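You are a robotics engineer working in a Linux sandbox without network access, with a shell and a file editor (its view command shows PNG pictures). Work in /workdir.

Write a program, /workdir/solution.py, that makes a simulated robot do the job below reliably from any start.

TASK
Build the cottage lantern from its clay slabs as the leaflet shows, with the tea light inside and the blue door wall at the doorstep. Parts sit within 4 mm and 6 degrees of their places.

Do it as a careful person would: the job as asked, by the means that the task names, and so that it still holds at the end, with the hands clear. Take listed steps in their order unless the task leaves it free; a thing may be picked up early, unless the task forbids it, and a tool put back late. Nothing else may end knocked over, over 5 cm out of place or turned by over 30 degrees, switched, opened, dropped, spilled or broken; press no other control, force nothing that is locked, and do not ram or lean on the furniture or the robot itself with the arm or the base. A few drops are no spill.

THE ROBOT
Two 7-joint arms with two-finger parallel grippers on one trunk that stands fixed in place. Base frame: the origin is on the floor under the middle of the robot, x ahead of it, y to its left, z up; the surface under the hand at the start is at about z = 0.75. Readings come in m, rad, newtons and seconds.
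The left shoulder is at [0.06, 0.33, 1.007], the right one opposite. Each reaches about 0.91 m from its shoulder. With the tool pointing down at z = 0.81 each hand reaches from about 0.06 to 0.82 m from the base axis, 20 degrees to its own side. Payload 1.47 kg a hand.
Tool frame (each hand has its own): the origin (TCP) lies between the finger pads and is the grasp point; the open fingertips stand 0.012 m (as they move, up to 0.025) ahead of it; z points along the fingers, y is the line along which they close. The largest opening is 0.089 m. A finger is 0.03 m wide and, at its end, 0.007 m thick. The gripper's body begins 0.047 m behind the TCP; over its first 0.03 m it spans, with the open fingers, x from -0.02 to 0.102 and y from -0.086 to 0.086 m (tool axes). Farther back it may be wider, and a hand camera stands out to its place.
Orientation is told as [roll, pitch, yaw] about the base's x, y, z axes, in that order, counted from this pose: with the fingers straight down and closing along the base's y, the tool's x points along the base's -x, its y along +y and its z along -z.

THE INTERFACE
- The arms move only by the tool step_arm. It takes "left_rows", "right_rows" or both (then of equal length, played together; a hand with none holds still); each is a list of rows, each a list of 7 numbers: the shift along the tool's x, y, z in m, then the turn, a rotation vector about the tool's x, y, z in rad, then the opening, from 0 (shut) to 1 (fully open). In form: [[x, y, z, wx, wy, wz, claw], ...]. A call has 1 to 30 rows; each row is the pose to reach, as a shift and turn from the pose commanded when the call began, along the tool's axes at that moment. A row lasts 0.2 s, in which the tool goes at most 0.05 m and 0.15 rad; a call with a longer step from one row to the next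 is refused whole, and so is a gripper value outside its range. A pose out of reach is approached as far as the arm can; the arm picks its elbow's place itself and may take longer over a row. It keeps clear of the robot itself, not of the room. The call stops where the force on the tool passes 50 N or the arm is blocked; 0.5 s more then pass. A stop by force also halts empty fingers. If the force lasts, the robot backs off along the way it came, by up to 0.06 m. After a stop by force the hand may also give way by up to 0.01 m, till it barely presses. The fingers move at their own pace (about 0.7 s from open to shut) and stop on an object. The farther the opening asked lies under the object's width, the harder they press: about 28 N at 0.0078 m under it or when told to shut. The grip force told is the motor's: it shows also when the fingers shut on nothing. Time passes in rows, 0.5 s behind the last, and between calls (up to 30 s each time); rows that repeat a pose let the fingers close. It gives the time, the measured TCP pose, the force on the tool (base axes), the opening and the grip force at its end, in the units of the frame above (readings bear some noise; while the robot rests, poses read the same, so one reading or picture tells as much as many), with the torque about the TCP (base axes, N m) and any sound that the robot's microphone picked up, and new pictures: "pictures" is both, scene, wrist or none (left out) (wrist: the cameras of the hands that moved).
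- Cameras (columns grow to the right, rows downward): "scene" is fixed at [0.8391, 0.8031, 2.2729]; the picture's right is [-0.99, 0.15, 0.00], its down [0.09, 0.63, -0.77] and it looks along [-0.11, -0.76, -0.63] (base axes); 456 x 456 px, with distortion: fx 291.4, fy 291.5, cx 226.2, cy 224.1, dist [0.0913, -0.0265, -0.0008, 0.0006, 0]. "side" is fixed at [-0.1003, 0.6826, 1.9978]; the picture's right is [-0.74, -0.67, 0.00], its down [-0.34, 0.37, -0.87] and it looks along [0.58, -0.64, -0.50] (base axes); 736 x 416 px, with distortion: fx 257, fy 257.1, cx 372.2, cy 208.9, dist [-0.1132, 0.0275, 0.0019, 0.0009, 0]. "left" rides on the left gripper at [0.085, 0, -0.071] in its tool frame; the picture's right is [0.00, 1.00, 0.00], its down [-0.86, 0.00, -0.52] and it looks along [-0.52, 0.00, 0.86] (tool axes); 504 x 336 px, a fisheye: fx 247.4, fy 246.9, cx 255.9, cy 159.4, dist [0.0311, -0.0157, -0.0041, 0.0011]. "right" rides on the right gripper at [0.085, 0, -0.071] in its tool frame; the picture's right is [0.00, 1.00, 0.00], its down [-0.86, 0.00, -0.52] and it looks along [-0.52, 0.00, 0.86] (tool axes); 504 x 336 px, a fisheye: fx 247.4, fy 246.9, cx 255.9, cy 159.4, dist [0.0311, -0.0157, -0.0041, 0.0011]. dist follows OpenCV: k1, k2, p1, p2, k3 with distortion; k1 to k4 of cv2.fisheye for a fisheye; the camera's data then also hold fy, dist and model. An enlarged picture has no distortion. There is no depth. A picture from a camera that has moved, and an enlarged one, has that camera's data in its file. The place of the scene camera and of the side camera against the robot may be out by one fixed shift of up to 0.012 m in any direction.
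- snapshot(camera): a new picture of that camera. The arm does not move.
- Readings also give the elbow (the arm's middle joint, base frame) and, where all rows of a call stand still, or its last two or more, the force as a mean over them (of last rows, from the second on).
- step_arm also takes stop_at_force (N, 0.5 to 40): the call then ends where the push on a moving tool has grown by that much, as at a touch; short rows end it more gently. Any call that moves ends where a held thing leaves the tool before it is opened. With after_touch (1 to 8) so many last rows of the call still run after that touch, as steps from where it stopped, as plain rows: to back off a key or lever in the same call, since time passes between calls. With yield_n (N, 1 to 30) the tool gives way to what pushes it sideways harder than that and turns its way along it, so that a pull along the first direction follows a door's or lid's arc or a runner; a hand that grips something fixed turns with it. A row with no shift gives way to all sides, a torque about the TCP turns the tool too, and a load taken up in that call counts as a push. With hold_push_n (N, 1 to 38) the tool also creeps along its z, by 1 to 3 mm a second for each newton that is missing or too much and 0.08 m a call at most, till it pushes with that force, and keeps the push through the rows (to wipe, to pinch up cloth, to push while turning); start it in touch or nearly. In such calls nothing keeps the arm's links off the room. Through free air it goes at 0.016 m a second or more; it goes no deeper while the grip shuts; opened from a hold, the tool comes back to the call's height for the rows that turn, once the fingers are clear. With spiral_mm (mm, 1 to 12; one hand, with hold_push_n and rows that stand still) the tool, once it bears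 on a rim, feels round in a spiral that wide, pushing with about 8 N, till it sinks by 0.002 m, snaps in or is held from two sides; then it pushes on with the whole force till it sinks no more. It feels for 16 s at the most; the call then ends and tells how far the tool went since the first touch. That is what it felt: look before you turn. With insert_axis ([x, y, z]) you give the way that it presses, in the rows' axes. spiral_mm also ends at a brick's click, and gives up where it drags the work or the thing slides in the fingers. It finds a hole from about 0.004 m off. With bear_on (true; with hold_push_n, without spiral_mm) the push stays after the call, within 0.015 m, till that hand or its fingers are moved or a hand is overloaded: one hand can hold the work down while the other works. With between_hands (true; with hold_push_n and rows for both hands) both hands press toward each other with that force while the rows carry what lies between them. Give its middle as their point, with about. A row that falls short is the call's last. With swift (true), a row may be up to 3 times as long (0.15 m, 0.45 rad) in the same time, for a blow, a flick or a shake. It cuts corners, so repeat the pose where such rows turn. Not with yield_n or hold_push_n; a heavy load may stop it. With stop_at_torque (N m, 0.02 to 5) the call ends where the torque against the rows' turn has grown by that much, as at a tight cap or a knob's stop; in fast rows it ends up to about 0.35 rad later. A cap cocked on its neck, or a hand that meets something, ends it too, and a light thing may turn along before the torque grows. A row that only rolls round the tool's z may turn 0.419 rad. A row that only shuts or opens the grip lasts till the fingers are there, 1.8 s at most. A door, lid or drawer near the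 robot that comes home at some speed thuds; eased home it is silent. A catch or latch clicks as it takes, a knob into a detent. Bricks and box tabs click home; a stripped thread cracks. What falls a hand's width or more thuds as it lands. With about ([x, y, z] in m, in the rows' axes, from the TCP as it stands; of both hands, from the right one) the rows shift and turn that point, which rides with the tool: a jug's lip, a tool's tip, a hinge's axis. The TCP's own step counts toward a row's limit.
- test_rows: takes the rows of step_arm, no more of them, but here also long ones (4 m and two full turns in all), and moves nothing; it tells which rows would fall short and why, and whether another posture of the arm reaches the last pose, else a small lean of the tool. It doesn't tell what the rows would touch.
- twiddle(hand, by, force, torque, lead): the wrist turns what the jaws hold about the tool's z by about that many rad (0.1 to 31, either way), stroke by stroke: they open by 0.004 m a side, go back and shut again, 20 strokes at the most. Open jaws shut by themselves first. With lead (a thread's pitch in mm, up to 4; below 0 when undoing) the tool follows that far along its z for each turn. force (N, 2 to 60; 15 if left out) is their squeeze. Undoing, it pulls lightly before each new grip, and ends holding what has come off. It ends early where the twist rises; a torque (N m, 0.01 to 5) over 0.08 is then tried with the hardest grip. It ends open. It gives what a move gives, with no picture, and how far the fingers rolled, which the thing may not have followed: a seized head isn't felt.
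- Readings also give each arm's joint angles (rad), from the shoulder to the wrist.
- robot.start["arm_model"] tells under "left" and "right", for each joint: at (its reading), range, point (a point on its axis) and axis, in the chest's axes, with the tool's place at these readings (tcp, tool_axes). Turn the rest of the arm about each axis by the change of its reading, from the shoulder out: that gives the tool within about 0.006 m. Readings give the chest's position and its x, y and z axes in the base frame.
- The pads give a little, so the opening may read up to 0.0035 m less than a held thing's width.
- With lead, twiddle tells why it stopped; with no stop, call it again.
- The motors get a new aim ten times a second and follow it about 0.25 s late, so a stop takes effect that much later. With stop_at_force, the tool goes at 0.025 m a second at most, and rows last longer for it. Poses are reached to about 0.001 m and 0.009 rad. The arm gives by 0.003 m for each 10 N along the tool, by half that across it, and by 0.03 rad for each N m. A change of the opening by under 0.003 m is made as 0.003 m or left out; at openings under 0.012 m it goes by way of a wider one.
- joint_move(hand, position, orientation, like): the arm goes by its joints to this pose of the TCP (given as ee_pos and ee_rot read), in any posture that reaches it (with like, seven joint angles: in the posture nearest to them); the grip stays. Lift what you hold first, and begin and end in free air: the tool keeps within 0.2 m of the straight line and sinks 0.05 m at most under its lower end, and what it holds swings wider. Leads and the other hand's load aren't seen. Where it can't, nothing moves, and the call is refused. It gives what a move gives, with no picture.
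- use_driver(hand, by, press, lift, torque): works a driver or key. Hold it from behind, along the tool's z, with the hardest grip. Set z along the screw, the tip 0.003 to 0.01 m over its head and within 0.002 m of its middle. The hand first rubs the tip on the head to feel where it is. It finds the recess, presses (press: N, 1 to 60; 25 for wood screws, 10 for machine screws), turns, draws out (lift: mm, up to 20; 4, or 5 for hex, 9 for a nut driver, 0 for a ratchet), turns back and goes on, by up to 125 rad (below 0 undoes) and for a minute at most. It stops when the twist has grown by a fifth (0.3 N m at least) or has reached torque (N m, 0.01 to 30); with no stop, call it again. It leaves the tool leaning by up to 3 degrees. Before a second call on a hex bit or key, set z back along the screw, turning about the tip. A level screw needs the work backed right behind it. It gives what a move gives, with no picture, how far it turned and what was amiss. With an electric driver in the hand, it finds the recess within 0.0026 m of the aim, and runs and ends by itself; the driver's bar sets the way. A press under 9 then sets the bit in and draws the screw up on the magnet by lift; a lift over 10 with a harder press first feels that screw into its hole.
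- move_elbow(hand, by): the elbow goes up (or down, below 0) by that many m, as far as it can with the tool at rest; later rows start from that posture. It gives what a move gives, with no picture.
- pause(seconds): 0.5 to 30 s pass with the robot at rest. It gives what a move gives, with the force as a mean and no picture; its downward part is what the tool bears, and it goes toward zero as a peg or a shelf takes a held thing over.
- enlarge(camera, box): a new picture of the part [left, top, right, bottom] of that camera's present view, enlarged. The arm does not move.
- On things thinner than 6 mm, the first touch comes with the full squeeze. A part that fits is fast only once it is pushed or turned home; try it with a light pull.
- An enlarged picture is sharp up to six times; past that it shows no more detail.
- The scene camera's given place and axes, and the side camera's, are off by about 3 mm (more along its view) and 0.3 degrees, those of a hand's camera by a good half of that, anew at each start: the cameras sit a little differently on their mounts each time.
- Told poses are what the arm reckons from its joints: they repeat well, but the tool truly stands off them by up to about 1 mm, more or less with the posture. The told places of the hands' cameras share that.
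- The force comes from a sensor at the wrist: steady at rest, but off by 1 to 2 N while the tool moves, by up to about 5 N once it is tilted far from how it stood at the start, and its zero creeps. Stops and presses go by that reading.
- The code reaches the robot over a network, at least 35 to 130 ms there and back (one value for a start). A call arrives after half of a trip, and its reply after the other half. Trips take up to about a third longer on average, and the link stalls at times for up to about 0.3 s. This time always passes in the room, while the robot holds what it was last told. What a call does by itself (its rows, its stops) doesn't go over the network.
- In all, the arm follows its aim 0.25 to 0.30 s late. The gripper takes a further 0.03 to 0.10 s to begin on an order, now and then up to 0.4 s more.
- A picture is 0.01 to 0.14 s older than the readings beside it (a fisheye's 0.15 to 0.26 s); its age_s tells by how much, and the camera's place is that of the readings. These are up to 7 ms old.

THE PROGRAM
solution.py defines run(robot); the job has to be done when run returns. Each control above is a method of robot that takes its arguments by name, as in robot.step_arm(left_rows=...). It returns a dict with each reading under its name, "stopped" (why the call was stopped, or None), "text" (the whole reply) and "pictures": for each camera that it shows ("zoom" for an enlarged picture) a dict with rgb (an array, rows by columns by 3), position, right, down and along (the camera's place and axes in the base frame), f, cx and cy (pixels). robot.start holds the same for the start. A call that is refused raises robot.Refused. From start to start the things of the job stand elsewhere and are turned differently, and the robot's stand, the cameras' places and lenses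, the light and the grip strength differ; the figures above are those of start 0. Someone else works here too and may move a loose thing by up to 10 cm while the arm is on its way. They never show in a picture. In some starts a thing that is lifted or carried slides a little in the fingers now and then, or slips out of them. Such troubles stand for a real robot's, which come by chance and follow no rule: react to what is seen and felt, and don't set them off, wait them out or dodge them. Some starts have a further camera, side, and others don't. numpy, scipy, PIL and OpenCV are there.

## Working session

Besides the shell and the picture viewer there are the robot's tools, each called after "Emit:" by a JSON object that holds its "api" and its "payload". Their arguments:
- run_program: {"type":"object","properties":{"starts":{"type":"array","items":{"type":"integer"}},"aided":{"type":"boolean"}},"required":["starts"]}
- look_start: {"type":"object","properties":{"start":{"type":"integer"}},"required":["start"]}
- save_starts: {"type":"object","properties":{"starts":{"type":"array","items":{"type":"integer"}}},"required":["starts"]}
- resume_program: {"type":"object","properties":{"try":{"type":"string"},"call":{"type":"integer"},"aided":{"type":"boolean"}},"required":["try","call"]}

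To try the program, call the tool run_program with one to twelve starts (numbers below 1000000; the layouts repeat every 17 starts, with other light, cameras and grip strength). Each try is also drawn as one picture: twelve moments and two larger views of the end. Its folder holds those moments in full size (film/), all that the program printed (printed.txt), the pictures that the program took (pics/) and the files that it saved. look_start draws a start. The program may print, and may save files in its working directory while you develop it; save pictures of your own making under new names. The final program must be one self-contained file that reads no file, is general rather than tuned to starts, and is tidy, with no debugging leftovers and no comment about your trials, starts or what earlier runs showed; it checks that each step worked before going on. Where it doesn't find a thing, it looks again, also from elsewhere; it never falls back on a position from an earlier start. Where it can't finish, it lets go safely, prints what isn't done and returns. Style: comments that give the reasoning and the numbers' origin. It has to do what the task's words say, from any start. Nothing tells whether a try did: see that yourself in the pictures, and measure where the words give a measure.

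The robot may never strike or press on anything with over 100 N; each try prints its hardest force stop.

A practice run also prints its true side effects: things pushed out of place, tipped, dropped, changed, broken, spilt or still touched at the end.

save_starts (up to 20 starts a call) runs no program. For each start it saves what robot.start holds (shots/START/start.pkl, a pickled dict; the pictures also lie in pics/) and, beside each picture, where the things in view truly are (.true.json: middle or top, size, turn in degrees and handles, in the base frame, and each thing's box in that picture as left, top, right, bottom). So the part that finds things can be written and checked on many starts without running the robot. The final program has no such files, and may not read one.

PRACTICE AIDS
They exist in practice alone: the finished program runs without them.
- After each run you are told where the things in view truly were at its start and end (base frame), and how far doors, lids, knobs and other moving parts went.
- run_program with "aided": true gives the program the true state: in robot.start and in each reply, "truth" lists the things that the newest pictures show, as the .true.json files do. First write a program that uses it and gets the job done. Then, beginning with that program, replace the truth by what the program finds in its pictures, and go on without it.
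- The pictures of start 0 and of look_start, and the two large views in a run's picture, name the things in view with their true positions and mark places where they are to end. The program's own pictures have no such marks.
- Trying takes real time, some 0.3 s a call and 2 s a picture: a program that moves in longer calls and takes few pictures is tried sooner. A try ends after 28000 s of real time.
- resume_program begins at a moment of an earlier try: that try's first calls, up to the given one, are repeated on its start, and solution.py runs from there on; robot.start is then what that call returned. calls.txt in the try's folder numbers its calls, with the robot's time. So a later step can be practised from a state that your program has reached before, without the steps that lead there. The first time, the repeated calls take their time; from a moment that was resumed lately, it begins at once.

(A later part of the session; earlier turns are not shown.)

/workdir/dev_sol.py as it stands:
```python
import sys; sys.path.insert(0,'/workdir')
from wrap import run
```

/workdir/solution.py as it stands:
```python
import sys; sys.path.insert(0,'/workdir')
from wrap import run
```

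```bash
cd /workdir && ls && cat fault.txt && wc -l src/*.py lantern.py wrap.py dev_sol.py solution.py && cat wrap.py
```

```text
__pycache__
build.sh
cal0.pkl
col.npy
col.py
col2.py
col3.py
crop.py
dev.py
dev_sol.py
e1.py
faces.py
fault.txt
fin.py
lantern.py
lg.sh
lib.py
m.py
meas.py
mont.py
pics
runs
shots
solution.py
src
start0
sub.py
survey_sol.py
t1.py
t10.py
t11.py
t12.py
t13.py
t14.py
t15.py
t16.py
t17.py
t18.py
t19.py
t2.py
t20.py
t21.py
t22.py
t23.py
t24.py
t25.py
t26.py
t27.py
t28.py
t29.py
t3.py
t30.py
t31.py
t32.py
t33.py
t4.py
t5.py
t6.py
t7.py
t8.py
t9.py
v
wrap.py
0.4
    66 src/10_geometry.py
   216 src/20_shapes.py
    43 src/30_views.py
   184 src/40_fit.py
   105 src/45_view.py
   119 src/50_search.py
   350 src/55_scene.py
   251 src/60_arm.py
   131 src/65_room.py
   235 src/70_plan.py
   387 src/80_job.py
  2087 lantern.py
   112 wrap.py
     2 dev_sol.py
     2 solution.py
  4290 total
"""dev wrapper: logs, dumps and overlays around lantern.py (a frozen copy is imported by solution.py)"""
import traceback
from dev import *
import lantern as L
LOG=None;ROB=None;N=[0]
def log(*a): print(f"[{ROB.n}]",*a,file=LOG,flush=True)
class Proxy:
    IS_ROBOT=True
    def __init__(s,r): s.r=r;s.start=r.start;s.Refused=r.Refused;s.n=0;s.truth={};s.last=[];s.calls=open('mycalls.txt','w');s.t=0
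    def __getattr__(s,name):
        f=getattr(s.r,name)
        def g(**k):
            s.n+=1
            try: r=f(**k)
            except s.Refused as e: log('REFUSED',name,str(e)[:200]);raise
            s.t=r.get('time',s.t)
            side=k.get('hand') or k.get('camera') or ('left' if 'left_rows' in k else 'right')
            if name!='test_rows' and side in('left','right') and side+'_ee_pos' in r:
                rows=k.get(side+'_rows')
                print(s.n,f"{s.t:.1f}",name,side[0],(len(rows),(np.array(rows[-1][:3])*1000).round(1).tolist(),round(rows[-1][6]*88.8)) if rows else '',
                      (np.array(r[side+'_ee_pos'])*1000).round(1),'F',np.array(r[side+'_force']),'w',round(r[side+'_width']*1000,1),(r.get('stopped') or '')[:70],file=s.calls,flush=True)
            if r.get('stopped') and 'stop_at_force' not in k: log('STOP',name,r['stopped'][:200])
            snd=[l for l in r.get('text','').split('\n') if 'sound' in l.lower() or 'heard' in l.lower()]
            if snd: log('SOUND',snd)
            if r.get('truth'): s.last=r['truth'];s.seen+=r['truth']
            return r
        return g
def patch(cls,name):
    def deco(f):
        old=getattr(cls,name);setattr(cls,name,lambda *a,**k:f(old,*a,**k))
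    return deco
def terr(part):
    d=[np.array(x['centre'])-apply(part.T,part.shape.middle) for x in ROB.last if NAMES.get(x['name'],x['name'])==part.kind]
    return (min(d,key=norm)*1000).round(1) if d else ''
def jpg(view,bodies,name):
    tr=[Trace(b,view,[*bodies,*view.hiders],MM) for b in bodies]
    cv2.imwrite(f'{ROB.n:03d}{name}.jpg',overlay(view,[t for t in tr if len(t.points)],gamma=.8,label=f'{ROB.n}{name}'))
@patch(Scene,'take_stock')
def _(old,sc,views):
    dump((sc,views),f'{ROB.n:03d}stock.pkl');old(sc,views)
    log('stock',report(sc,ROB.seen) if ROB.seen else [short(p.kind) for p in sc.parts if p.state==LOST]);ROB.seen=[]
    dump(sc,f'{ROB.n:03d}scene.pkl');draw(views,sc.bodies()+[sc.board],f'{ROB.n:03d}stock.jpg')
@patch(Scene,'refit')
def _(old,sc,thing,T,views,*a,**k):
    if len(views)>1: return old(sc,thing,T,views,*a,**k)
    if thing.state!=PLACED: dump((sc,thing,views),f'{ROB.n:03d}refit.pkl')
    b=old(sc,thing,T,views,*a,**k);b.kind=thing.kind;d=difference(thing.kind,T,b.T)
    log(f"  {'check' if thing.state==PLACED else 'refit'} s{b.support:.2f} c{b.colour:.2f} moved {d[0]*1000:.1f} {d[1]/DEG:.1f}d",terr(b))
    if thing.state!=PLACED: jpg(views[0],[b],'r')
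    return b
@patch(Scene,'follow_slide')
def _(old,sc,part,view):
    dump((sc,view,part),f'{ROB.n:03d}line.pkl');g=part.chain[2].T.copy();r=old(sc,part,view);H=part.chain[2].T@inverse(g)
    if norm(H[:3,3])>1e-5: log('  SLID',short(part.kind),(H[:3,3]*1000).round(1),(rotvec(H)/DEG)[1].round(1))
    return r
@patch(Scene,'line_up')
def _(old,sc,view,held=None,*a,**k):
    H=lambda B:(sum(b.support*b.seen for b in B)+.05)/(sum(b.seen for b in B)+.05)
    held or dump((sc,view,held),f'{ROB.n:03d}line.pkl');s0=sc.site.T.copy()
    try: r=old(sc,view,held,*a,**k)
    except Trouble: log('  HOUSE',H([sc.slab,*sc.placed()]));jpg(view,[sc.slab,*sc.placed()],'l');raise
    s=f"  line h{H([sc.slab,*sc.placed()]):.2f} {norm((sc.site.T-s0)[:3,3])*1000:.1f} {rotvec(inverse(s0)@sc.site.T)[2]/DEG:.1f}d s{sc.slab.support:.2f}/{sc.slab.seen*1000:.0f}"
    if held:
        m=held.chain[1].moved();s+=f" held {m[0]*1000:.1f} {m[2]*1000:.1f} {m[4]/DEG:.1f}d s{held.support:.2f}"
    else: s+=' '+' '.join(f"{short(p.kind)[:4]}:{p.support:.1f}/{norm(p.chain[1].moved()[:3])*1000:.1f}" for p in sc.placed() if p.seen>.03 and (p.support<.55 or norm(p.chain[1].moved()[:3])>.0015))
    log(s);jpg(view,[sc.slab,*sc.placed()]+[held]*(held is not None),'l');return r
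@patch(Job,'lower')
def _(old,job,arm,seated,nudge,entry,*a,**k):
    n=ROB.n;r=old(job,arm,seated,nudge,entry,*a,**k);log('  lower',short(arm.held.kind),ROB.n-n,'nudge',(nudge[:2]*1000).round(1),'to',((arm.T-seated)[:3,3]*1000).round(1),'F',arm.force.round(0),'' if r else 'BLOCKED');return r
old_next=L.next_leg
def next_leg(sc,arms,place):
    t=time.time();leg=old_next(sc,arms,place);part=leg.part
    if leg.action:
        T=(part.T if leg.action=='take' else leg.pose)@leg.hold
        log(f"{short(place.kind)} {leg.action}:{leg.arm.side[0]} c{leg.cost:.1f} t{np.arccos(min(1,-T[2,2]))/DEG:.0f} w{leg.width*1000:.0f} at {(T[:3,3]*1000).round()} {time.time()-t:.0f}s")
    elif not any(a.held and a.held.kind!=place.kind for a in arms): log(short(place.kind),'NO LEG');dump(sc,f'{ROB.n:03d}noleg.pkl')
    return leg
L.next_leg=next_leg
def say(*a):
    if isinstance(a[-1],Exception) and not isinstance(a[-1],Trouble): log('CRASH',''.join(traceback.format_exception(a[-1])))
    log('SAY',*a);print(f"[{ROB.n}]",*a)
L.print=say
def run(robot):
    global LOG,ROB
    LOG=open('log.txt','w');ROB=Proxy(robot);ROB.seen=[];t=time.time()
    try: L.run(ROB)
    except Exception: s=traceback.format_exc();log(s);print(s[-600:])
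    print('calls',ROB.n,'sim',round(ROB.t),'real',round(time.time()-t))

@patch(Job,'check_seat')
def _(old,job,arm,part):
    place=part.place
    try: old(job,arm,part)
    finally: log(f"  check {short(part.kind)} s{part.support:.2f}/{part.seen*1000:.0f} {part.state}",terr(part))

@patch(Arm,'calibrate')
def _(old,arm):
    old(arm);log('mount',arm.side,((arm.mount-MOUNT)[:3,3]*1000).round(1))

# practice-only fault injection
FAULT=float(open('/workdir/fault.txt').read());DONE=set();RNG=None
@patch(Job,'take')
def _(old,job,leg):
    global RNG
    loose=leg.part.state==LOOSE;old(job,leg);arm,part=leg.arm,leg.part
    if RNG is None: RNG=np.random.default_rng(int(abs(ROB.start['left_ee_pos'][0])*1e4)+int(FAULT*1000))
    if loose and arm.held is part and part.kind not in DONE:
        DONE.add(part.kind)
        if RNG.random()<FAULT:
            a=RNG.uniform(15,45);T=pose(place=arm.aim[:3,3]+.01*Z)@turn(level(RNG.uniform(0,6.28))*a*DEG)@pose(arm.aim[:3,:3])
            arm.go(T,stop_at_force=5);arm.open(min(FULL_WIDTH,arm.pinch+.04));arm.held=None;part.set(LOST,part.T)
            raise Trouble(f'DROP {short(part.kind)}')
```

```bash
cd /workdir && cat src/80_job.py
```

```text
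# ------------------------------------------------------------------ moving through free air

class Mover:
    """Plans and makes one arm's way to a pose, clear of the things and the other hand."""

    MARGIN = 0.02   # for moves by the joints, whose path is known only roughly

    def __init__(self, scene, arm, other):
        self.arm, self.scene = arm, scene
        bodies = [*scene.bodies(arm.held), Body(hand_shape(round(other.width / MM)), other.T)]
        self.room = Room(bodies, scene.ground)
        self.solids = [(np.eye(4), hand_boxes(arm.width, arm.width))]
        if arm.held:
            self.solids.append((arm.grip, arm.held.shape.bounds[None]))

    def clearance(self, T):
        return min(self.room.around(T @ at, boxes) for at, boxes in self.solids)

    def aloft(self, T):
        """Whether the pose is in free air, and higher than a post, wherever one may now stand."""
        lowest = min(apply(T @ at, box_corners(boxes))[:, 2].min() for at, boxes in self.solids)
        return lowest > TABLE_HEIGHT + 0.102 + self.MARGIN and self.clearance(T) > self.MARGIN

    def gates(self, T):
        """Poses in free air above this one, as (height, pose, posture). Where the arm can't
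        reach straight up, they lie toward the shoulder."""
        inward = unit((self.arm.joints.shoulder - T[:3, 3]) * [1, 1, 0])
        least, gates = min(2 * MM, 0.8 * self.clearance(T)), []
        for height in (0, 0.03, 0.06, 0.10, 0.15, 0.21):
            poses = [shift(height * (Z + pull * inward)) @ T for pull in (0, 0.3, 0.7, 1.2)]
            q, solved = self.arm.joints.solve(poses)
            gates += [(height, poses[k], q[k]) for k in np.flatnonzero(solved)[:1] if self.aloft(poses[k])
                      and all(self.clearance(step) >= least for step in between(T, poses[k], 0.02))]
        return gates

    def can_swing(self, first, last):
        poses, pivots, _ = self.arm.joints.forward(np.linspace(first, last, 24))
        return all(self.aloft(T) and self.room.round_forearm(joints) > self.MARGIN
                   for T, joints in zip(poses[1:-1], pivots[1:-1]))

    def leap(self, T):
        """Up, across by the joints, and down. Returns whether there was such a way."""
        arm = self.arm
        starts = [(0, arm.T, arm.q)] * int(self.aloft(arm.T)) + [gate for gate in self.gates(arm.T) if gate[0]]
        for start, end in sorted(itertools.product(starts, self.gates(T)), key=lambda pair: pair[0][0] + pair[1][0]):
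            if self.can_swing(start[2], end[2]):
                if start[0]:
                    arm.insist(arm.go(start[1]))
                arm.insist(arm.swing(end[1], end[2]))
                if end[0]:
                    arm.insist(arm.go(T, 0.02))
                return True
        return False

    def travel(self, T):
        arm = self.arm
        apart, turned = offset(arm.T, T)
        way = between(arm.aim, T, 0.015)
        if apart < 0.05 and turned < 0.3 and all(self.clearance(step) > 5 * MM for step in way):
            return arm.insist(arm.follow(way))
        if not self.aloft(arm.T) and not self.gates(arm.T):   # hemmed in: feel the way out
            arm.go(shift(BACK * Z) @ arm.aim if arm.held else arm.aim @ shift(-BACK * Z), stop_at_force=TOUCH)
        hub = shift([0.45, 0.22 * arm.outward, 1.1]) @ turn(np.pi * Z) @ DOWN
        if not (self.leap(T) or self.leap(hub) and self.leap(T)):
            raise Blocked(f"the {arm.side} hand has no free way")


# ------------------------------------------------------------------ the job

TOUCH = 5   # newtons; the force reading is off by 1 to 2 N while the tool moves
EASING = BACK * np.array([0.05, 0.12, 0.22, 0.36, 0.55, 0.78, 1])   # a gentle start from a part
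# Where a part that catches at its entry is tried next. The joints have about 0.6 mm of play a
# side, so tries that are 1.2 mm apart leave no gap.
NUDGES = 1.2 * MM * np.array([(0, 0), (0, 0), (1, 0), (-1, 0), (0, 1), (0, -1), (1, 1), (-1, -1), (1, -1), (-1, 1)])


def surroundings(shape, T, margin):
    return apply(T, np.array(box(*(shape.bounds + [-margin, margin]))))


def borne_out(body):
    """Whether a close look shows the thing. Shade may spoil its colour, so the edges decide."""
    return body.support * np.sqrt(max(body.colour + 0.6, 0) / 1.6) > 0.3


class Job:
    def __init__(self, robot):
        self.arms = [Arm(robot, side) for side in ("right", "left")]
        self.scene = Scene()
        self.surveys = 0

    def other(self, arm):
        return next(other for other in self.arms if other is not arm)

    def travel(self, arm, T):
        Mover(self.scene, arm, self.other(arm)).travel(T)

    def go_home(self, arm):
        if offset(arm.T, arm.home)[0] > 0.02:
            self.travel(arm, arm.home)

    def look(self, arm, points, hiders=()):
        view = arm.view(points)
        other = self.other(arm)
        view.hiders += [*hand_bodies(other.T, other.width), *hiders]
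        return self.scene.read(view) if arm.wood is not None else view

    # -------------------------------------------------------------- surveying

    def overview(self, arm):
        """Four pictures of this arm's half of the bench: two from its near side, two from
        above its far side. Each further survey looks from a little elsewhere."""
        first = arm.wood is None
        self.go_home(self.other(arm))
        if not arm.held:
            arm.open(FULL_WIDTH)
        if first:   # looking ahead at 45 degrees, the camera has the bright board behind the dark fingers
            eye = np.array([0.5, 0.12 * arm.outward, 1.12])
            self.travel(arm, arm.facing(eye, eye + X - Z, -Y))
            arm.calibrate()
        across = {-1: (-0.2, -0.45, -0.33, -0.08), 1: (0.05, 0.3, 0.4, 0.17)}[arm.outward]
        mount, views = Link(arm.mount, MOUNT_SLACK), []
        for y, (x, z, ahead) in zip(across, [(0.45, 1.14, 0.62)] * 2 + [(0.64, 1.17, 0.52)] * 2):
            target = np.array([ahead, y, TABLE_HEIGHT])
            eye = np.array([x, y, z]) + CHANCE.uniform(-1, 1, 3) * [0.02, 0.05, 0] * min(self.surveys, 1)
            self.travel(arm, arm.facing(eye, target, -Y))
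            load = [Body(arm.held.shape, arm.held.T)] if arm.held else []
            views.append(self.look(arm, target + np.array(box(0.19, 0.3, 0)), load))
            views[-1].chain[1] = mount   # one error for all the pictures of a camera
        if first:
            arm.wood = wood_tone(views)
            for view in views:
                view.wood = arm.wood
                self.scene.read(view)
        return views

    def survey(self):
        """Look at the whole bench, and bring all that is known about it up to date."""
        views = [view for arm in self.arms for view in self.overview(arm)]
        self.surveys += 1
        self.scene.take_stock(views)

    def inspect(self, part):
        """Fit a loose part to two pictures that the nearer hand takes from 0.24 m over it."""
        middle = apply(part.T, part.shape.middle)
        arm = min(self.arms, key=lambda arm: norm(middle - arm.joints.shoulder))
        self.go_home(self.other(arm))
        ahead, views = unit((middle - arm.joints.shoulder) * [1, 1, 0]), []
        for aside in (-0.06, 0.06):
            eye = middle + 0.24 * Z - 0.05 * ahead + aside * np.cross(ahead, Z)
            self.travel(arm, arm.facing(eye, middle, np.cross(ahead, Z)))
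            views.append(self.look(arm, surroundings(part.shape, part.T, 0.015)))
        self.scene.check(part, views)

    # -------------------------------------------------------------- taking and setting down

    def take(self, leg):
        arm, part, scene, giver = leg.arm, leg.part, self.scene, self.other(leg.arm)
        if giver.held is not part:
            self.go_home(giver)
        planned = part.T @ leg.hold
        arm.open(leg.opening)
        self.travel(arm, planned @ shift(-BACK * Z))
        body = scene.refit(part, part.T, [self.look(arm, surroundings(part.shape, part.T, 0.015))])
        if not (borne_out(body) or part.state == HELD and body.support > 0.5):
            self.let_go() if part.state == HELD else part.set(LOST)
            raise Trouble(f"the {part.kind} isn't where it was")
        T = scene.settled(part.shape, body.T) if part.state == LOOSE else body.T
        tool = T @ leg.hold
        apart, turned = offset(planned, tool)
        if part.state == LOOSE:
            scene.lay(part, T)
        if apart > 6 * MM or turned > 8 * DEG:   # the hold has to be chosen anew
            if part.state == HELD:
                part.set(HELD, giver.hand, np.eye(4), inverse(giver.T) @ T)
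            return
        arm.insist(arm.go(tool @ shift(-0.045 * Z)))
        near = tool @ shift(-6 * MM * Z)
        arm.follow(between(arm.aim, near, 5 * MM) + between(near, tool, 2 * MM), stop_at_force=TOUCH)
        miss = apply(inverse(arm.T), tool[:3, 3])
        if norm(miss) > 3 * MM:
            self.withdraw(arm)
            raise Blocked(f"the fingers met something on their way to the {part.kind}")
        arm.open(0)
        if not -4 * MM < arm.width - leg.width < 2 * MM:   # the pads give by up to 3.5 mm
            arm.open(leg.opening)
            self.withdraw(arm)
            raise Blocked(f"the fingers didn't close on the {part.kind}")
        arm.held, arm.pinch = part, leg.width
        part.set(HELD, arm.hand, np.eye(4), shift(miss * [1, 0, 1]) @ inverse(leg.hold))
        if giver.held is part:
            giver.held = None
            giver.open(giver.pinch + 12 * MM)
            self.withdraw(giver)
            self.go_home(giver)
        else:
            arm.insist(arm.follow([shift(height * Z) @ arm.aim for height in EASING]))

    def withdraw(self, arm):
        arm.insist(arm.follow([arm.aim @ shift(-back * Z) for back in EASING]))

    def hand_over(self, leg):
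        giver = self.other(leg.arm)
        self.go_home(leg.arm)
        self.travel(giver, leg.pose @ inverse(giver.grip))
        self.take(leg)

    def set_down(self, leg, place):
        """Lower the held part into its place, or without one onto the board, and let go."""
        arm, part, scene = leg.arm, leg.part, self.scene
        same = inverse(scene.goal(place)) @ leg.pose if place else None
        entry = place.entry - same[2, 3] if place else 0

        def seat():
            return scene.goal(place) @ same if place else leg.pose

        def aim(height):
            return shift(height * Z) @ seat() @ inverse(arm.grip)

        def as_planned():
            """Look, and tell whether the part and the house are still about as the plan has them."""
            view = self.look(arm, np.vstack([apply(part.T, part.shape.hull), surroundings(part.shape, seat(), 0.025)]))
            scene.follow_slide(part, view)
            scene.line_up(view, part)
            apart, turned = offset(planned, aim(0))
            return apart < 8 * MM and turned < 6 * DEG

        self.go_home(self.other(arm))
        planned = aim(0)
        self.travel(arm, aim(entry + HOVER))
        if not as_planned():
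            return
        for nudge in NUDGES:
            for _ in range(3):
                arm.go(aim(entry + 4 * MM), 5 * MM, stop_at_force=TOUCH)
                arm.check_hold()
                if not as_planned():
                    return arm.insist(arm.go(shift(HOVER * Z) @ arm.aim, 0.01))
                if norm((aim(0) - arm.T)[:2, 3]) < 1.5 * MM:
                    break
            if self.lower(arm, aim(0), seat()[:3, :2] @ nudge, entry):
                break
        else:
            arm.insist(arm.go(aim(entry + HOVER), 0.01))
            if place:
                self.let_go()   # a new grip, from level ground, is better known than this one
            raise Blocked(f"the {part.kind} doesn't go down")
        arm.held = None
        if place:
            scene.put_in(part, place)
        else:
            scene.lay(part, leg.pose)
        arm.open(leg.opening)
        self.withdraw(arm)
        if place:
            self.check_seat(arm, part)

    def lower(self, arm, seated, nudge, entry):
        """Go down toward the tool's pose seated, till the part bears on something. Returns
        whether that is its seat: it is, if the part is well past its entry and no higher than
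        an unseen slide in the fingers explains."""
        for _ in range(4):
            heights = [arm.aim[2, 3] - seated[2, 3]]
            while heights[-1] > -4 * MM:
                # Slowly wherever a touch is to be expected: the arm stops 0.3 s late.
                heights.append(heights[-1] - (4 * MM if 8 * MM < heights[-1] < entry - 5 * MM else 1.5 * MM))
            arm.follow([shift(height * Z + nudge) @ seated for height in heights], stop_at_force=TOUCH)
            arm.check_hold()
            height = arm.T[2, 3] - seated[2, 3]
            if height < np.clip(entry / 2, 4 * MM, 8 * MM):
                return True
            if height > entry - 3 * MM:
                break
        return False

    def check_seat(self, arm, part):
        """Look whether the part is in its place. If it clearly fits better higher up or
        askew, it counts as loose again."""
        scene, place = self.scene, part.place
        view = self.look(arm, surroundings(part.shape, part.T, 0.03))
        scene.line_up(view)
        finds = [scene.fitted(part, shift(share * place.entry * Z) @ part.T, [view], 3 * MM) for share in (0, 0.5, 1)]
        best = max(finds, key=lambda body: body.proof)
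        if not borne_out(best):
            part.set(LOST, part.T)
            raise Trouble(f"the {part.kind} hasn't stayed in its place")
        if best.proof > part.proof + 15 * MM and not scene.sits_in(place, best.T):
            scene.lay(part, best.T)

    # -------------------------------------------------------------- the whole

    def make(self, leg, place=None):
        """Carry out one leg of a route. If it is blocked, later routes will shun it."""
        try:
            if leg.action == "take":
                self.take(leg)
            elif leg.action == "hand over":
                self.hand_over(leg)
            else:
                self.set_down(leg, place if leg.action == "place" else None)
        except Blocked:
            leg.arm.failures.append(leg.pose @ leg.hold)
            raise

    def proceed(self, places):
        """Make the next move toward filling one of these places. Returns whether there was one."""
        for place in places:
            leg = next_leg(self.scene, self.arms, place)
            if leg.action:
                self.make(leg, place)
                return True
        return False

    def advance(self, places):
        """Proceed. If no move is found, the survey may have misjudged how the parts lie, so they
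        are looked at from close by; if that doesn't help, something may be in the way."""
        if self.proceed(places):
            return
        self.let_go()
        kinds = sorted({place.kind for place in places})
        wanted = [part for part in self.scene.loose() if part.kind in kinds]
        for part in wanted:
            self.inspect(part)
        if not self.proceed(places):
            for part in wanted[:1]:
                self.make_room(part)
            raise Trouble(f"no way is found to get the {' or the '.join(kinds)} into place")

    def make_room(self, part):
        """Set the nearest loose neighbour aside, if it is within 0.04 m."""
        def distance(other):
            return Room([other], self.scene.ground).around(part.T, part.shape.bounds[None], 0.05)

        for other in sorted(self.scene.loose(), key=distance):
            if other is not part and distance(other) < 0.04:
                leg = Planner(self.scene, self.arms, other).way_out()
                if leg.action:
                    self.make(leg)
                    return self.let_go()

    def let_go(self):
        """Set down what the hands hold, on a free spot."""
        for arm in self.arms:
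            leg = Planner(self.scene, self.arms, arm.held).way_out() if arm.held else Leg()
            if leg.action:
                self.make(leg)

    def build(self):
        """Work through the leaflet. After any trouble the bench is surveyed anew; 30 moves or 8
        troubles without a further part in its place end the work."""
        scene, stale = self.scene, True
        most = moves = troubles = 0
        while scene.open_places() and moves < 30 and troubles < 8:
            moves += 1
            try:
                if stale:
                    self.survey()
                else:
                    self.advance(scene.open_places())
                stale = False
            except Exception as trouble:   # a refused call or a fit that breaks down is a trouble too
                print("Looking again:", trouble)
                troubles, stale = troubles + 1, True
            if len(scene.placed()) > most:
                most, moves, troubles = len(scene.placed()), 0, 0

    def leave(self):
        """Empty the hands, take them clear, and tell how far the work has got."""
        for _ in range(3):
            try:
                self.let_go()
                if not any(arm.held for arm in self.arms):
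                    for arm in self.arms:
                        self.go_home(arm)
                    break
            except Exception as trouble:
                print("While leaving:", trouble)
        missing = [place.kind for step in self.scene.steps for place in step if not place.part]
        print("Not done, not in place: " + ", ".join(missing) if missing else "The lantern is built.")


def run(robot):
    job = Job(robot)
    job.build()
    job.leave()
```

Emit:
{"api": "run_program", "payload": {"starts": [17,25,28,31], "aided": true}}

```text
start 17: the program ran to its end; ended at 1259 s after 636 calls; force stops 0; side effects: none; picture: runs/023_start17/film.png
truly, at the start (base frame, m): green floor slab middle [0.62, -0.076, 0.773], turned -90.0 degrees; battery tea light middle [0.481, -0.153, 0.778], turned 165.0 degrees; brown corner post middle [0.532, -0.466, 0.806], turned -31.0 degrees; brown corner post middle [0.397, -0.199, 0.796], turned 54.0 degrees; brown corner post middle [0.535, -0.21, 0.806], turned -40.0 degrees; brown corner post middle [0.718, -0.551, 0.762], turned -7.0 degrees; door wall middle [0.537, 0.119, 0.779], turned -90.0 degrees; long grey wall middle [0.467, 0.12, 0.779], turned -90.0 degrees; short grey wall middle [0.467, 0.25, 0.779], turned -90.0 degrees; short grey wall middle [0.537, 0.249, 0.779], turned -90.0 degrees; window wall middle [0.607, 0.119, 0.779], turned -90.0 degrees; window wall middle [0.677, 0.118, 0.779], turned -90.0 degrees; gable wall middle [0.607, 0.249, 0.795], turned -90.0 degrees; gable wall middle [0.677, 0.248, 0.795], turned -90.0 degrees; ridge beam middle [0.445, -0.033, 0.778], turned -56.0 degrees; crested roof piece middle [0.655, -0.236, 0.795], turned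 -90.0 degrees
truly, at the end (base frame, m): green floor slab middle [0.621, -0.076, 0.773], turned -90.0 degrees; battery tea light middle [0.621, -0.076, 0.796], turned -158.0 degrees; brown corner post middle [0.579, -0.014, 0.812], turned 90.0 degrees; brown corner post middle [0.662, -0.138, 0.812], turned -90.0 degrees; brown corner post middle [0.663, -0.014, 0.812], turned 0.0 degrees; brown corner post middle [0.579, -0.138, 0.812], turned 180.0 degrees; door wall middle [0.579, -0.075, 0.801], turned 90.0 degrees; long grey wall middle [0.663, -0.076, 0.801], turned -91.0 degrees; short grey wall middle [0.621, -0.138, 0.801], turned 0.0 degrees; short grey wall middle [0.621, -0.014, 0.801], turned 0.0 degrees; window wall middle [0.663, -0.076, 0.839], turned -91.0 degrees; window wall middle [0.579, -0.076, 0.839], turned -90.0 degrees; gable wall middle [0.622, -0.014, 0.855], turned -180.0 degrees; gable wall middle [0.621, -0.138, 0.855], turned 0.0 degrees; ridge beam middle [0.622, -0.075, 0.891], turned -90.0 degrees; crested roof piece middle [0.621, -0.131, 0.887], turned -90.0 degrees
[33] Looking again: DROP tea light
[168] Looking again: DROP long grey
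[198] Looking again: DROP short grey
[228] Looking again: the fingers didn't close on the long grey wall
[331] Looking again: the fingers didn't close on the long grey wall
[361] Looking again: the fingers didn't close on the long grey wall
[463] Looking again: DROP gable
[636] The lantern is built.
calls 636 sim 1259 real 1019

start 25: the program ran to its end; ended at 1136 s after 621 calls; force stops 0; side effects: ct pot on the floor; picture: runs/023_start25/film.png
truly, at the start (base frame, m): green floor slab middle [0.685, -0.02, 0.773], turned -90.0 degrees; battery tea light middle [0.484, -0.313, 0.778], turned 62.0 degrees; brown corner post middle [0.682, -0.416, 0.806], turned -166.0 degrees; brown corner post middle [0.533, -0.486, 0.762], turned -3.0 degrees; brown corner post middle [0.598, -0.178, 0.806], turned 97.0 degrees; brown corner post middle [0.576, -0.383, 0.806], turned -64.0 degrees; door wall middle [0.6, 0.175, 0.779], turned -90.0 degrees; long grey wall middle [0.53, 0.175, 0.779], turned -90.0 degrees; short grey wall middle [0.53, 0.305, 0.779], turned -90.0 degrees; short grey wall middle [0.6, 0.305, 0.779], turned -90.0 degrees; window wall middle [0.67, 0.175, 0.779], turned -90.0 degrees; window wall middle [0.74, 0.175, 0.779], turned -90.0 degrees; gable wall middle [0.67, 0.305, 0.795], turned -90.0 degrees; gable wall middle [0.74, 0.305, 0.795], turned -90.0 degrees; ridge beam middle [0.499, 0.091, 0.778], turned 92.0 degrees; crested roof piece middle [0.72, -0.18, 0.795], turned -90.0 degrees
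truly, at the end (base frame, m): green floor slab middle [0.685, -0.02, 0.773], turned -90.0 degrees; battery tea light middle [0.685, -0.02, 0.796], turned -35.0 degrees; brown corner post middle [0.643, -0.082, 0.812], turned -180.0 degrees; brown corner post middle [0.643, 0.042, 0.812], turned 89.0 degrees; brown corner post middle [0.727, -0.082, 0.812], turned -90.0 degrees; brown corner post middle [0.727, 0.042, 0.812], turned 0.0 degrees; door wall middle [0.643, -0.019, 0.801], turned 90.0 degrees; long grey wall middle [0.727, -0.02, 0.801], turned -90.0 degrees; short grey wall middle [0.686, -0.081, 0.801], turned 0.0 degrees; short grey wall middle [0.686, 0.042, 0.801], turned 180.0 degrees; window wall middle [0.728, -0.02, 0.839], turned -90.0 degrees; window wall middle [0.643, -0.02, 0.839], turned -90.0 degrees; gable wall middle [0.686, 0.042, 0.855], turned 0.0 degrees; gable wall middle [0.685, -0.082, 0.855], turned 1.0 degrees; ridge beam middle [0.685, -0.019, 0.891], turned 90.0 degrees; crested roof piece middle [0.685, -0.075, 0.887], turned -90.0 degrees
[168] Looking again: DROP short grey
[345] Looking again: DROP beam
[442] Looking again: DROP chimney roof
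[491] Looking again: DROP chimney pot
[512] Looking again: no way is found to get the chimney pot into place
[530] Looking again: no way is found to get the chimney pot into place
[548] Looking again: no way is found to get the chimney pot into place
[566] Looking again: no way is found to get the chimney pot into place
[584] Looking again: no way is found to get the chimney pot into place
[602] Looking again: no way is found to get the chimney pot into place
[620] Looking again: no way is found to get the chimney pot into place
[621] Not done, not in place: chimney pot
calls 621 sim 1136 real 915

start 28: the program ran to its end; ended at 1024 s after 545 calls; force stops 0; side effects: none; picture: runs/023_start28/film.png
truly, at the start (base frame, m): green floor slab middle [0.578, -0.053, 0.773], turned -90.0 degrees; battery tea light middle [0.42, -0.309, 0.778], turned -162.0 degrees; brown corner post middle [0.541, -0.51, 0.762], turned -180.0 degrees; brown corner post middle [0.493, -0.399, 0.806], turned -12.0 degrees; brown corner post middle [0.472, -0.52, 0.762], turned -178.0 degrees; brown corner post middle [0.665, -0.533, 0.762], turned -176.0 degrees; door wall middle [0.492, 0.142, 0.779], turned -90.0 degrees; long grey wall middle [0.422, 0.141, 0.779], turned -90.0 degrees; short grey wall middle [0.421, 0.271, 0.779], turned -90.0 degrees; short grey wall middle [0.491, 0.272, 0.779], turned -90.0 degrees; window wall middle [0.562, 0.142, 0.779], turned -90.0 degrees; window wall middle [0.632, 0.142, 0.779], turned -90.0 degrees; gable wall middle [0.561, 0.272, 0.795], turned -90.0 degrees; gable wall middle [0.631, 0.272, 0.795], turned -90.0 degrees; ridge beam middle [0.436, -0.08, 0.778], turned -96.0 degrees; crested roof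 piece middle [0.614, -0.213, 0.795], turned -90.0 degrees
truly, at the end (base frame, m): green floor slab middle [0.578, -0.053, 0.773], turned -90.0 degrees; battery tea light middle [0.579, -0.052, 0.796], turned -144.0 degrees; brown corner post middle [0.537, -0.115, 0.812], turned -180.0 degrees; brown corner post middle [0.621, -0.115, 0.812], turned -90.0 degrees; brown corner post middle [0.62, 0.009, 0.812], turned 91.0 degrees; brown corner post middle [0.536, 0.009, 0.812], turned 90.0 degrees; door wall middle [0.536, -0.053, 0.801], turned -90.0 degrees; long grey wall middle [0.621, -0.052, 0.801], turned -89.0 degrees; short grey wall middle [0.579, -0.115, 0.801], turned -180.0 degrees; short grey wall middle [0.579, 0.008, 0.801], turned 1.0 degrees; window wall middle [0.537, -0.053, 0.839], turned 90.0 degrees; window wall middle [0.621, -0.053, 0.839], turned 91.0 degrees; gable wall middle [0.578, 0.009, 0.855], turned 1.0 degrees; gable wall middle [0.579, -0.116, 0.855], turned 0.0 degrees; ridge beam middle [0.579, -0.053, 0.891], turned -89.0 degrees; crested roof piece middle [0.58, -0.108, 0.887], turned -89.0 degrees
[168] Looking again: DROP long grey
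[287] Looking again: DROP window
[401] Looking again: DROP beam
[487] Looking again: DROP chimney roof
[545] The lantern is built.
calls 545 sim 1024 real 834

start 31: the program ran to its end; ended at 970 s after 523 calls; force stops 0; side effects: none; picture: runs/023_start31/film.png
truly, at the start (base frame, m): green floor slab middle [0.622, -0.074, 0.773], turned -90.0 degrees; battery tea light middle [0.419, -0.249, 0.778], turned -105.0 degrees; brown corner post middle [0.423, 0.054, 0.806], turned -64.0 degrees; brown corner post middle [0.775, -0.359, 0.796], turned 108.0 degrees; brown corner post middle [0.524, -0.463, 0.806], turned -131.0 degrees; brown corner post middle [0.452, -0.438, 0.806], turned 156.0 degrees; door wall middle [0.538, 0.122, 0.779], turned -90.0 degrees; long grey wall middle [0.468, 0.122, 0.779], turned -90.0 degrees; short grey wall middle [0.469, 0.252, 0.779], turned -90.0 degrees; short grey wall middle [0.539, 0.252, 0.779], turned -90.0 degrees; window wall middle [0.608, 0.121, 0.779], turned -90.0 degrees; window wall middle [0.678, 0.121, 0.779], turned -90.0 degrees; gable wall middle [0.609, 0.251, 0.795], turned -90.0 degrees; gable wall middle [0.679, 0.251, 0.795], turned -90.0 degrees; ridge beam middle [0.472, -0.073, 0.778], turned -90.0 degrees; crested roof piece middle [0.656, -0.234, 0.795], turned -90.0 degrees
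truly, at the end (base frame, m): green floor slab middle [0.622, -0.074, 0.773], turned -90.0 degrees; battery tea light middle [0.622, -0.074, 0.796], turned 124.0 degrees; brown corner post middle [0.664, -0.012, 0.812], turned 0.0 degrees; brown corner post middle [0.58, -0.135, 0.812], turned 180.0 degrees; brown corner post middle [0.58, -0.012, 0.812], turned 89.0 degrees; brown corner post middle [0.664, -0.136, 0.812], turned -90.0 degrees; door wall middle [0.58, -0.073, 0.801], turned -90.0 degrees; long grey wall middle [0.664, -0.074, 0.801], turned 90.0 degrees; short grey wall middle [0.623, -0.012, 0.801], turned 180.0 degrees; short grey wall middle [0.622, -0.136, 0.801], turned 0.0 degrees; window wall middle [0.664, -0.073, 0.839], turned -91.0 degrees; window wall middle [0.58, -0.073, 0.839], turned -90.0 degrees; gable wall middle [0.622, -0.136, 0.855], turned 0.0 degrees; gable wall middle [0.623, -0.012, 0.855], turned 0.0 degrees; ridge beam middle [0.623, -0.073, 0.891], turned -90.0 degrees; crested roof piece middle [0.623, -0.129, 0.887], turned -90.0 degrees
[122] Looking again: DROP long grey
[207] Looking again: the fingers didn't close on the long grey wall
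[231] Looking again: the long grey wall isn't where it was
[327] Looking again: DROP gable
[481] Looking again: DROP chimney pot
[523] The lantern is built.
calls 523 sim 970 real 809
```

```bash
cd /workdir && echo 0 > fault.txt && cat lg.sh && sh lg.sh 023_start17 'long grey|SAY|STOP|stock' 200 60; grep -n -E "^(22[0-9]|32[5-9]|33[0-1]|35[5-9]|36[01]) " runs/023_start17/mycalls.txt | cut -c1-170
```

```text
# usage: sh lg.sh RUN [pattern]
for d in runs/$1_start*; do echo == $d; grep -h "${2:-SAY\|STOP\|SOUND\|HOUSE\|hand over\|park\|NO LEG\|CRASH\|mount}" $d/log.txt | sed 's/SAY Looking again://' | cut -c1-${3:-110} | head -${4:-40}; done
== runs/023_start17_start*
161:220 424.3 step_arm r (2, [0.0, 0.0, 0.0], 16) [ 360.1 -480.3 1079.9] F [-0.1  0.2 -0.7] w 16.5 
162:221 426.9 joint_move r  [400.5  75.6 918.4] F [-0.5  0.1  0.3] w 16.5 
163:222 428.8 step_arm r (6, [-4.3, -87.4, 48.4], 16) [401.   75.1 819.5] F [-0.1  0.7  0.2] w 16.5 
164:224 430.0 step_arm r (2, [1.5, -2.0, 17.2], 16) [415.1  77.1 809.2] F [-0.2  0.4  0.1] w 16.5 
165:225 433.2 step_arm r (13, [0.0, 0.0, 45.0], 16) [454.1  77.7 788.7] F [-1.7  0.2  2.4] w 15.9 
166:226 434.6 step_arm r (2, [0.0, 0.0, 0.0], 0) [454.9  77.5 788.1] F [-0.3 -0.1 -0.2] w 0.0 
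167:227 436.0 step_arm r (2, [0.0, 0.0, 0.0], 16) [454.3  77.5 787.8] F [-1.5 -0.2  2. ] w 15.9 
168:228 438.2 step_arm r (8, [-0.0, 0.0, -60.0], 16) [401.4  77.  816.1] F [-0.6  0.4 -0.1] w 15.9 
169:229 439.9 step_arm r (2, [0.0, 0.0, 0.0], 89) [401.5  77.  816.1] F [-0.6  0.3  0.1] w 88.8 
241:325 685.4 step_arm l (4, [-0.6, -16.3, 57.7], 46) [520.7  65.2 851.2] F [ 0.9  0.2 -0.1] w 45.6 
242:327 686.7 step_arm l (2, [0.9, 0.8, 15.7], 46) [515.2  63.6 836.8] F [ 0.6 -0.2  0.1] w 45.6 
243:328 689.7 step_arm l (12, [0.0, -0.0, 45.0], 46) [503.7  62.6 793.4] F [ 0.6 -0.2  0.3] w 45.6 
244:329 691.3 step_arm l (2, [0.0, 0.0, 0.0], 0) [504.   62.7 794.6] F [1.  0.1 2.9] w 0.0 
245:330 692.7 step_arm l (2, [0.0, 0.0, 0.0], 46) [503.8  62.6 793.3] F [ 0.7 -0.2  0.1] w 45.9 
246:331 695.0 step_arm l (8, [-0.0, 0.0, -60.0], 46) [519.3  63.5 851.3] F [0.4 0.  0. ] w 45.9 
262:355 742.0 step_arm l (4, [2.5, 14.0, 58.3], 54) [495.4  68.2 854.1] F [ 0.8 -0.2  0. ] w 54.0 
263:357 743.3 step_arm l (2, [0.5, -2.6, 14.1], 54) [490.2  69.5 841.3] F [0.9 0.3 0. ] w 54.0 
264:358 746.3 step_arm l (12, [0.0, 0.0, 45.0], 54) [479.9  69.8 796.7] F [ 0.9 -0.3  0.2] w 54.0 
265:359 747.7 step_arm l (2, [0.0, 0.0, 0.0], 0) [480.   70.3 796.8] F [ 0.5  0.  -0.1] w 0.0 
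266:360 749.1 step_arm l (2, [0.0, 0.0, 0.0], 54) [480.1  70.3 796.9] F [ 0.9 -0.3  0.2] w 54.0 
267:361 751.4 step_arm l (8, [-0.0, -0.0, -60.0], 54) [493.   70.  855.4] F [ 0.8  0.  -0.1] w 54.0 grep: runs/023_start17_start*/log.txt: No such file or directory
```

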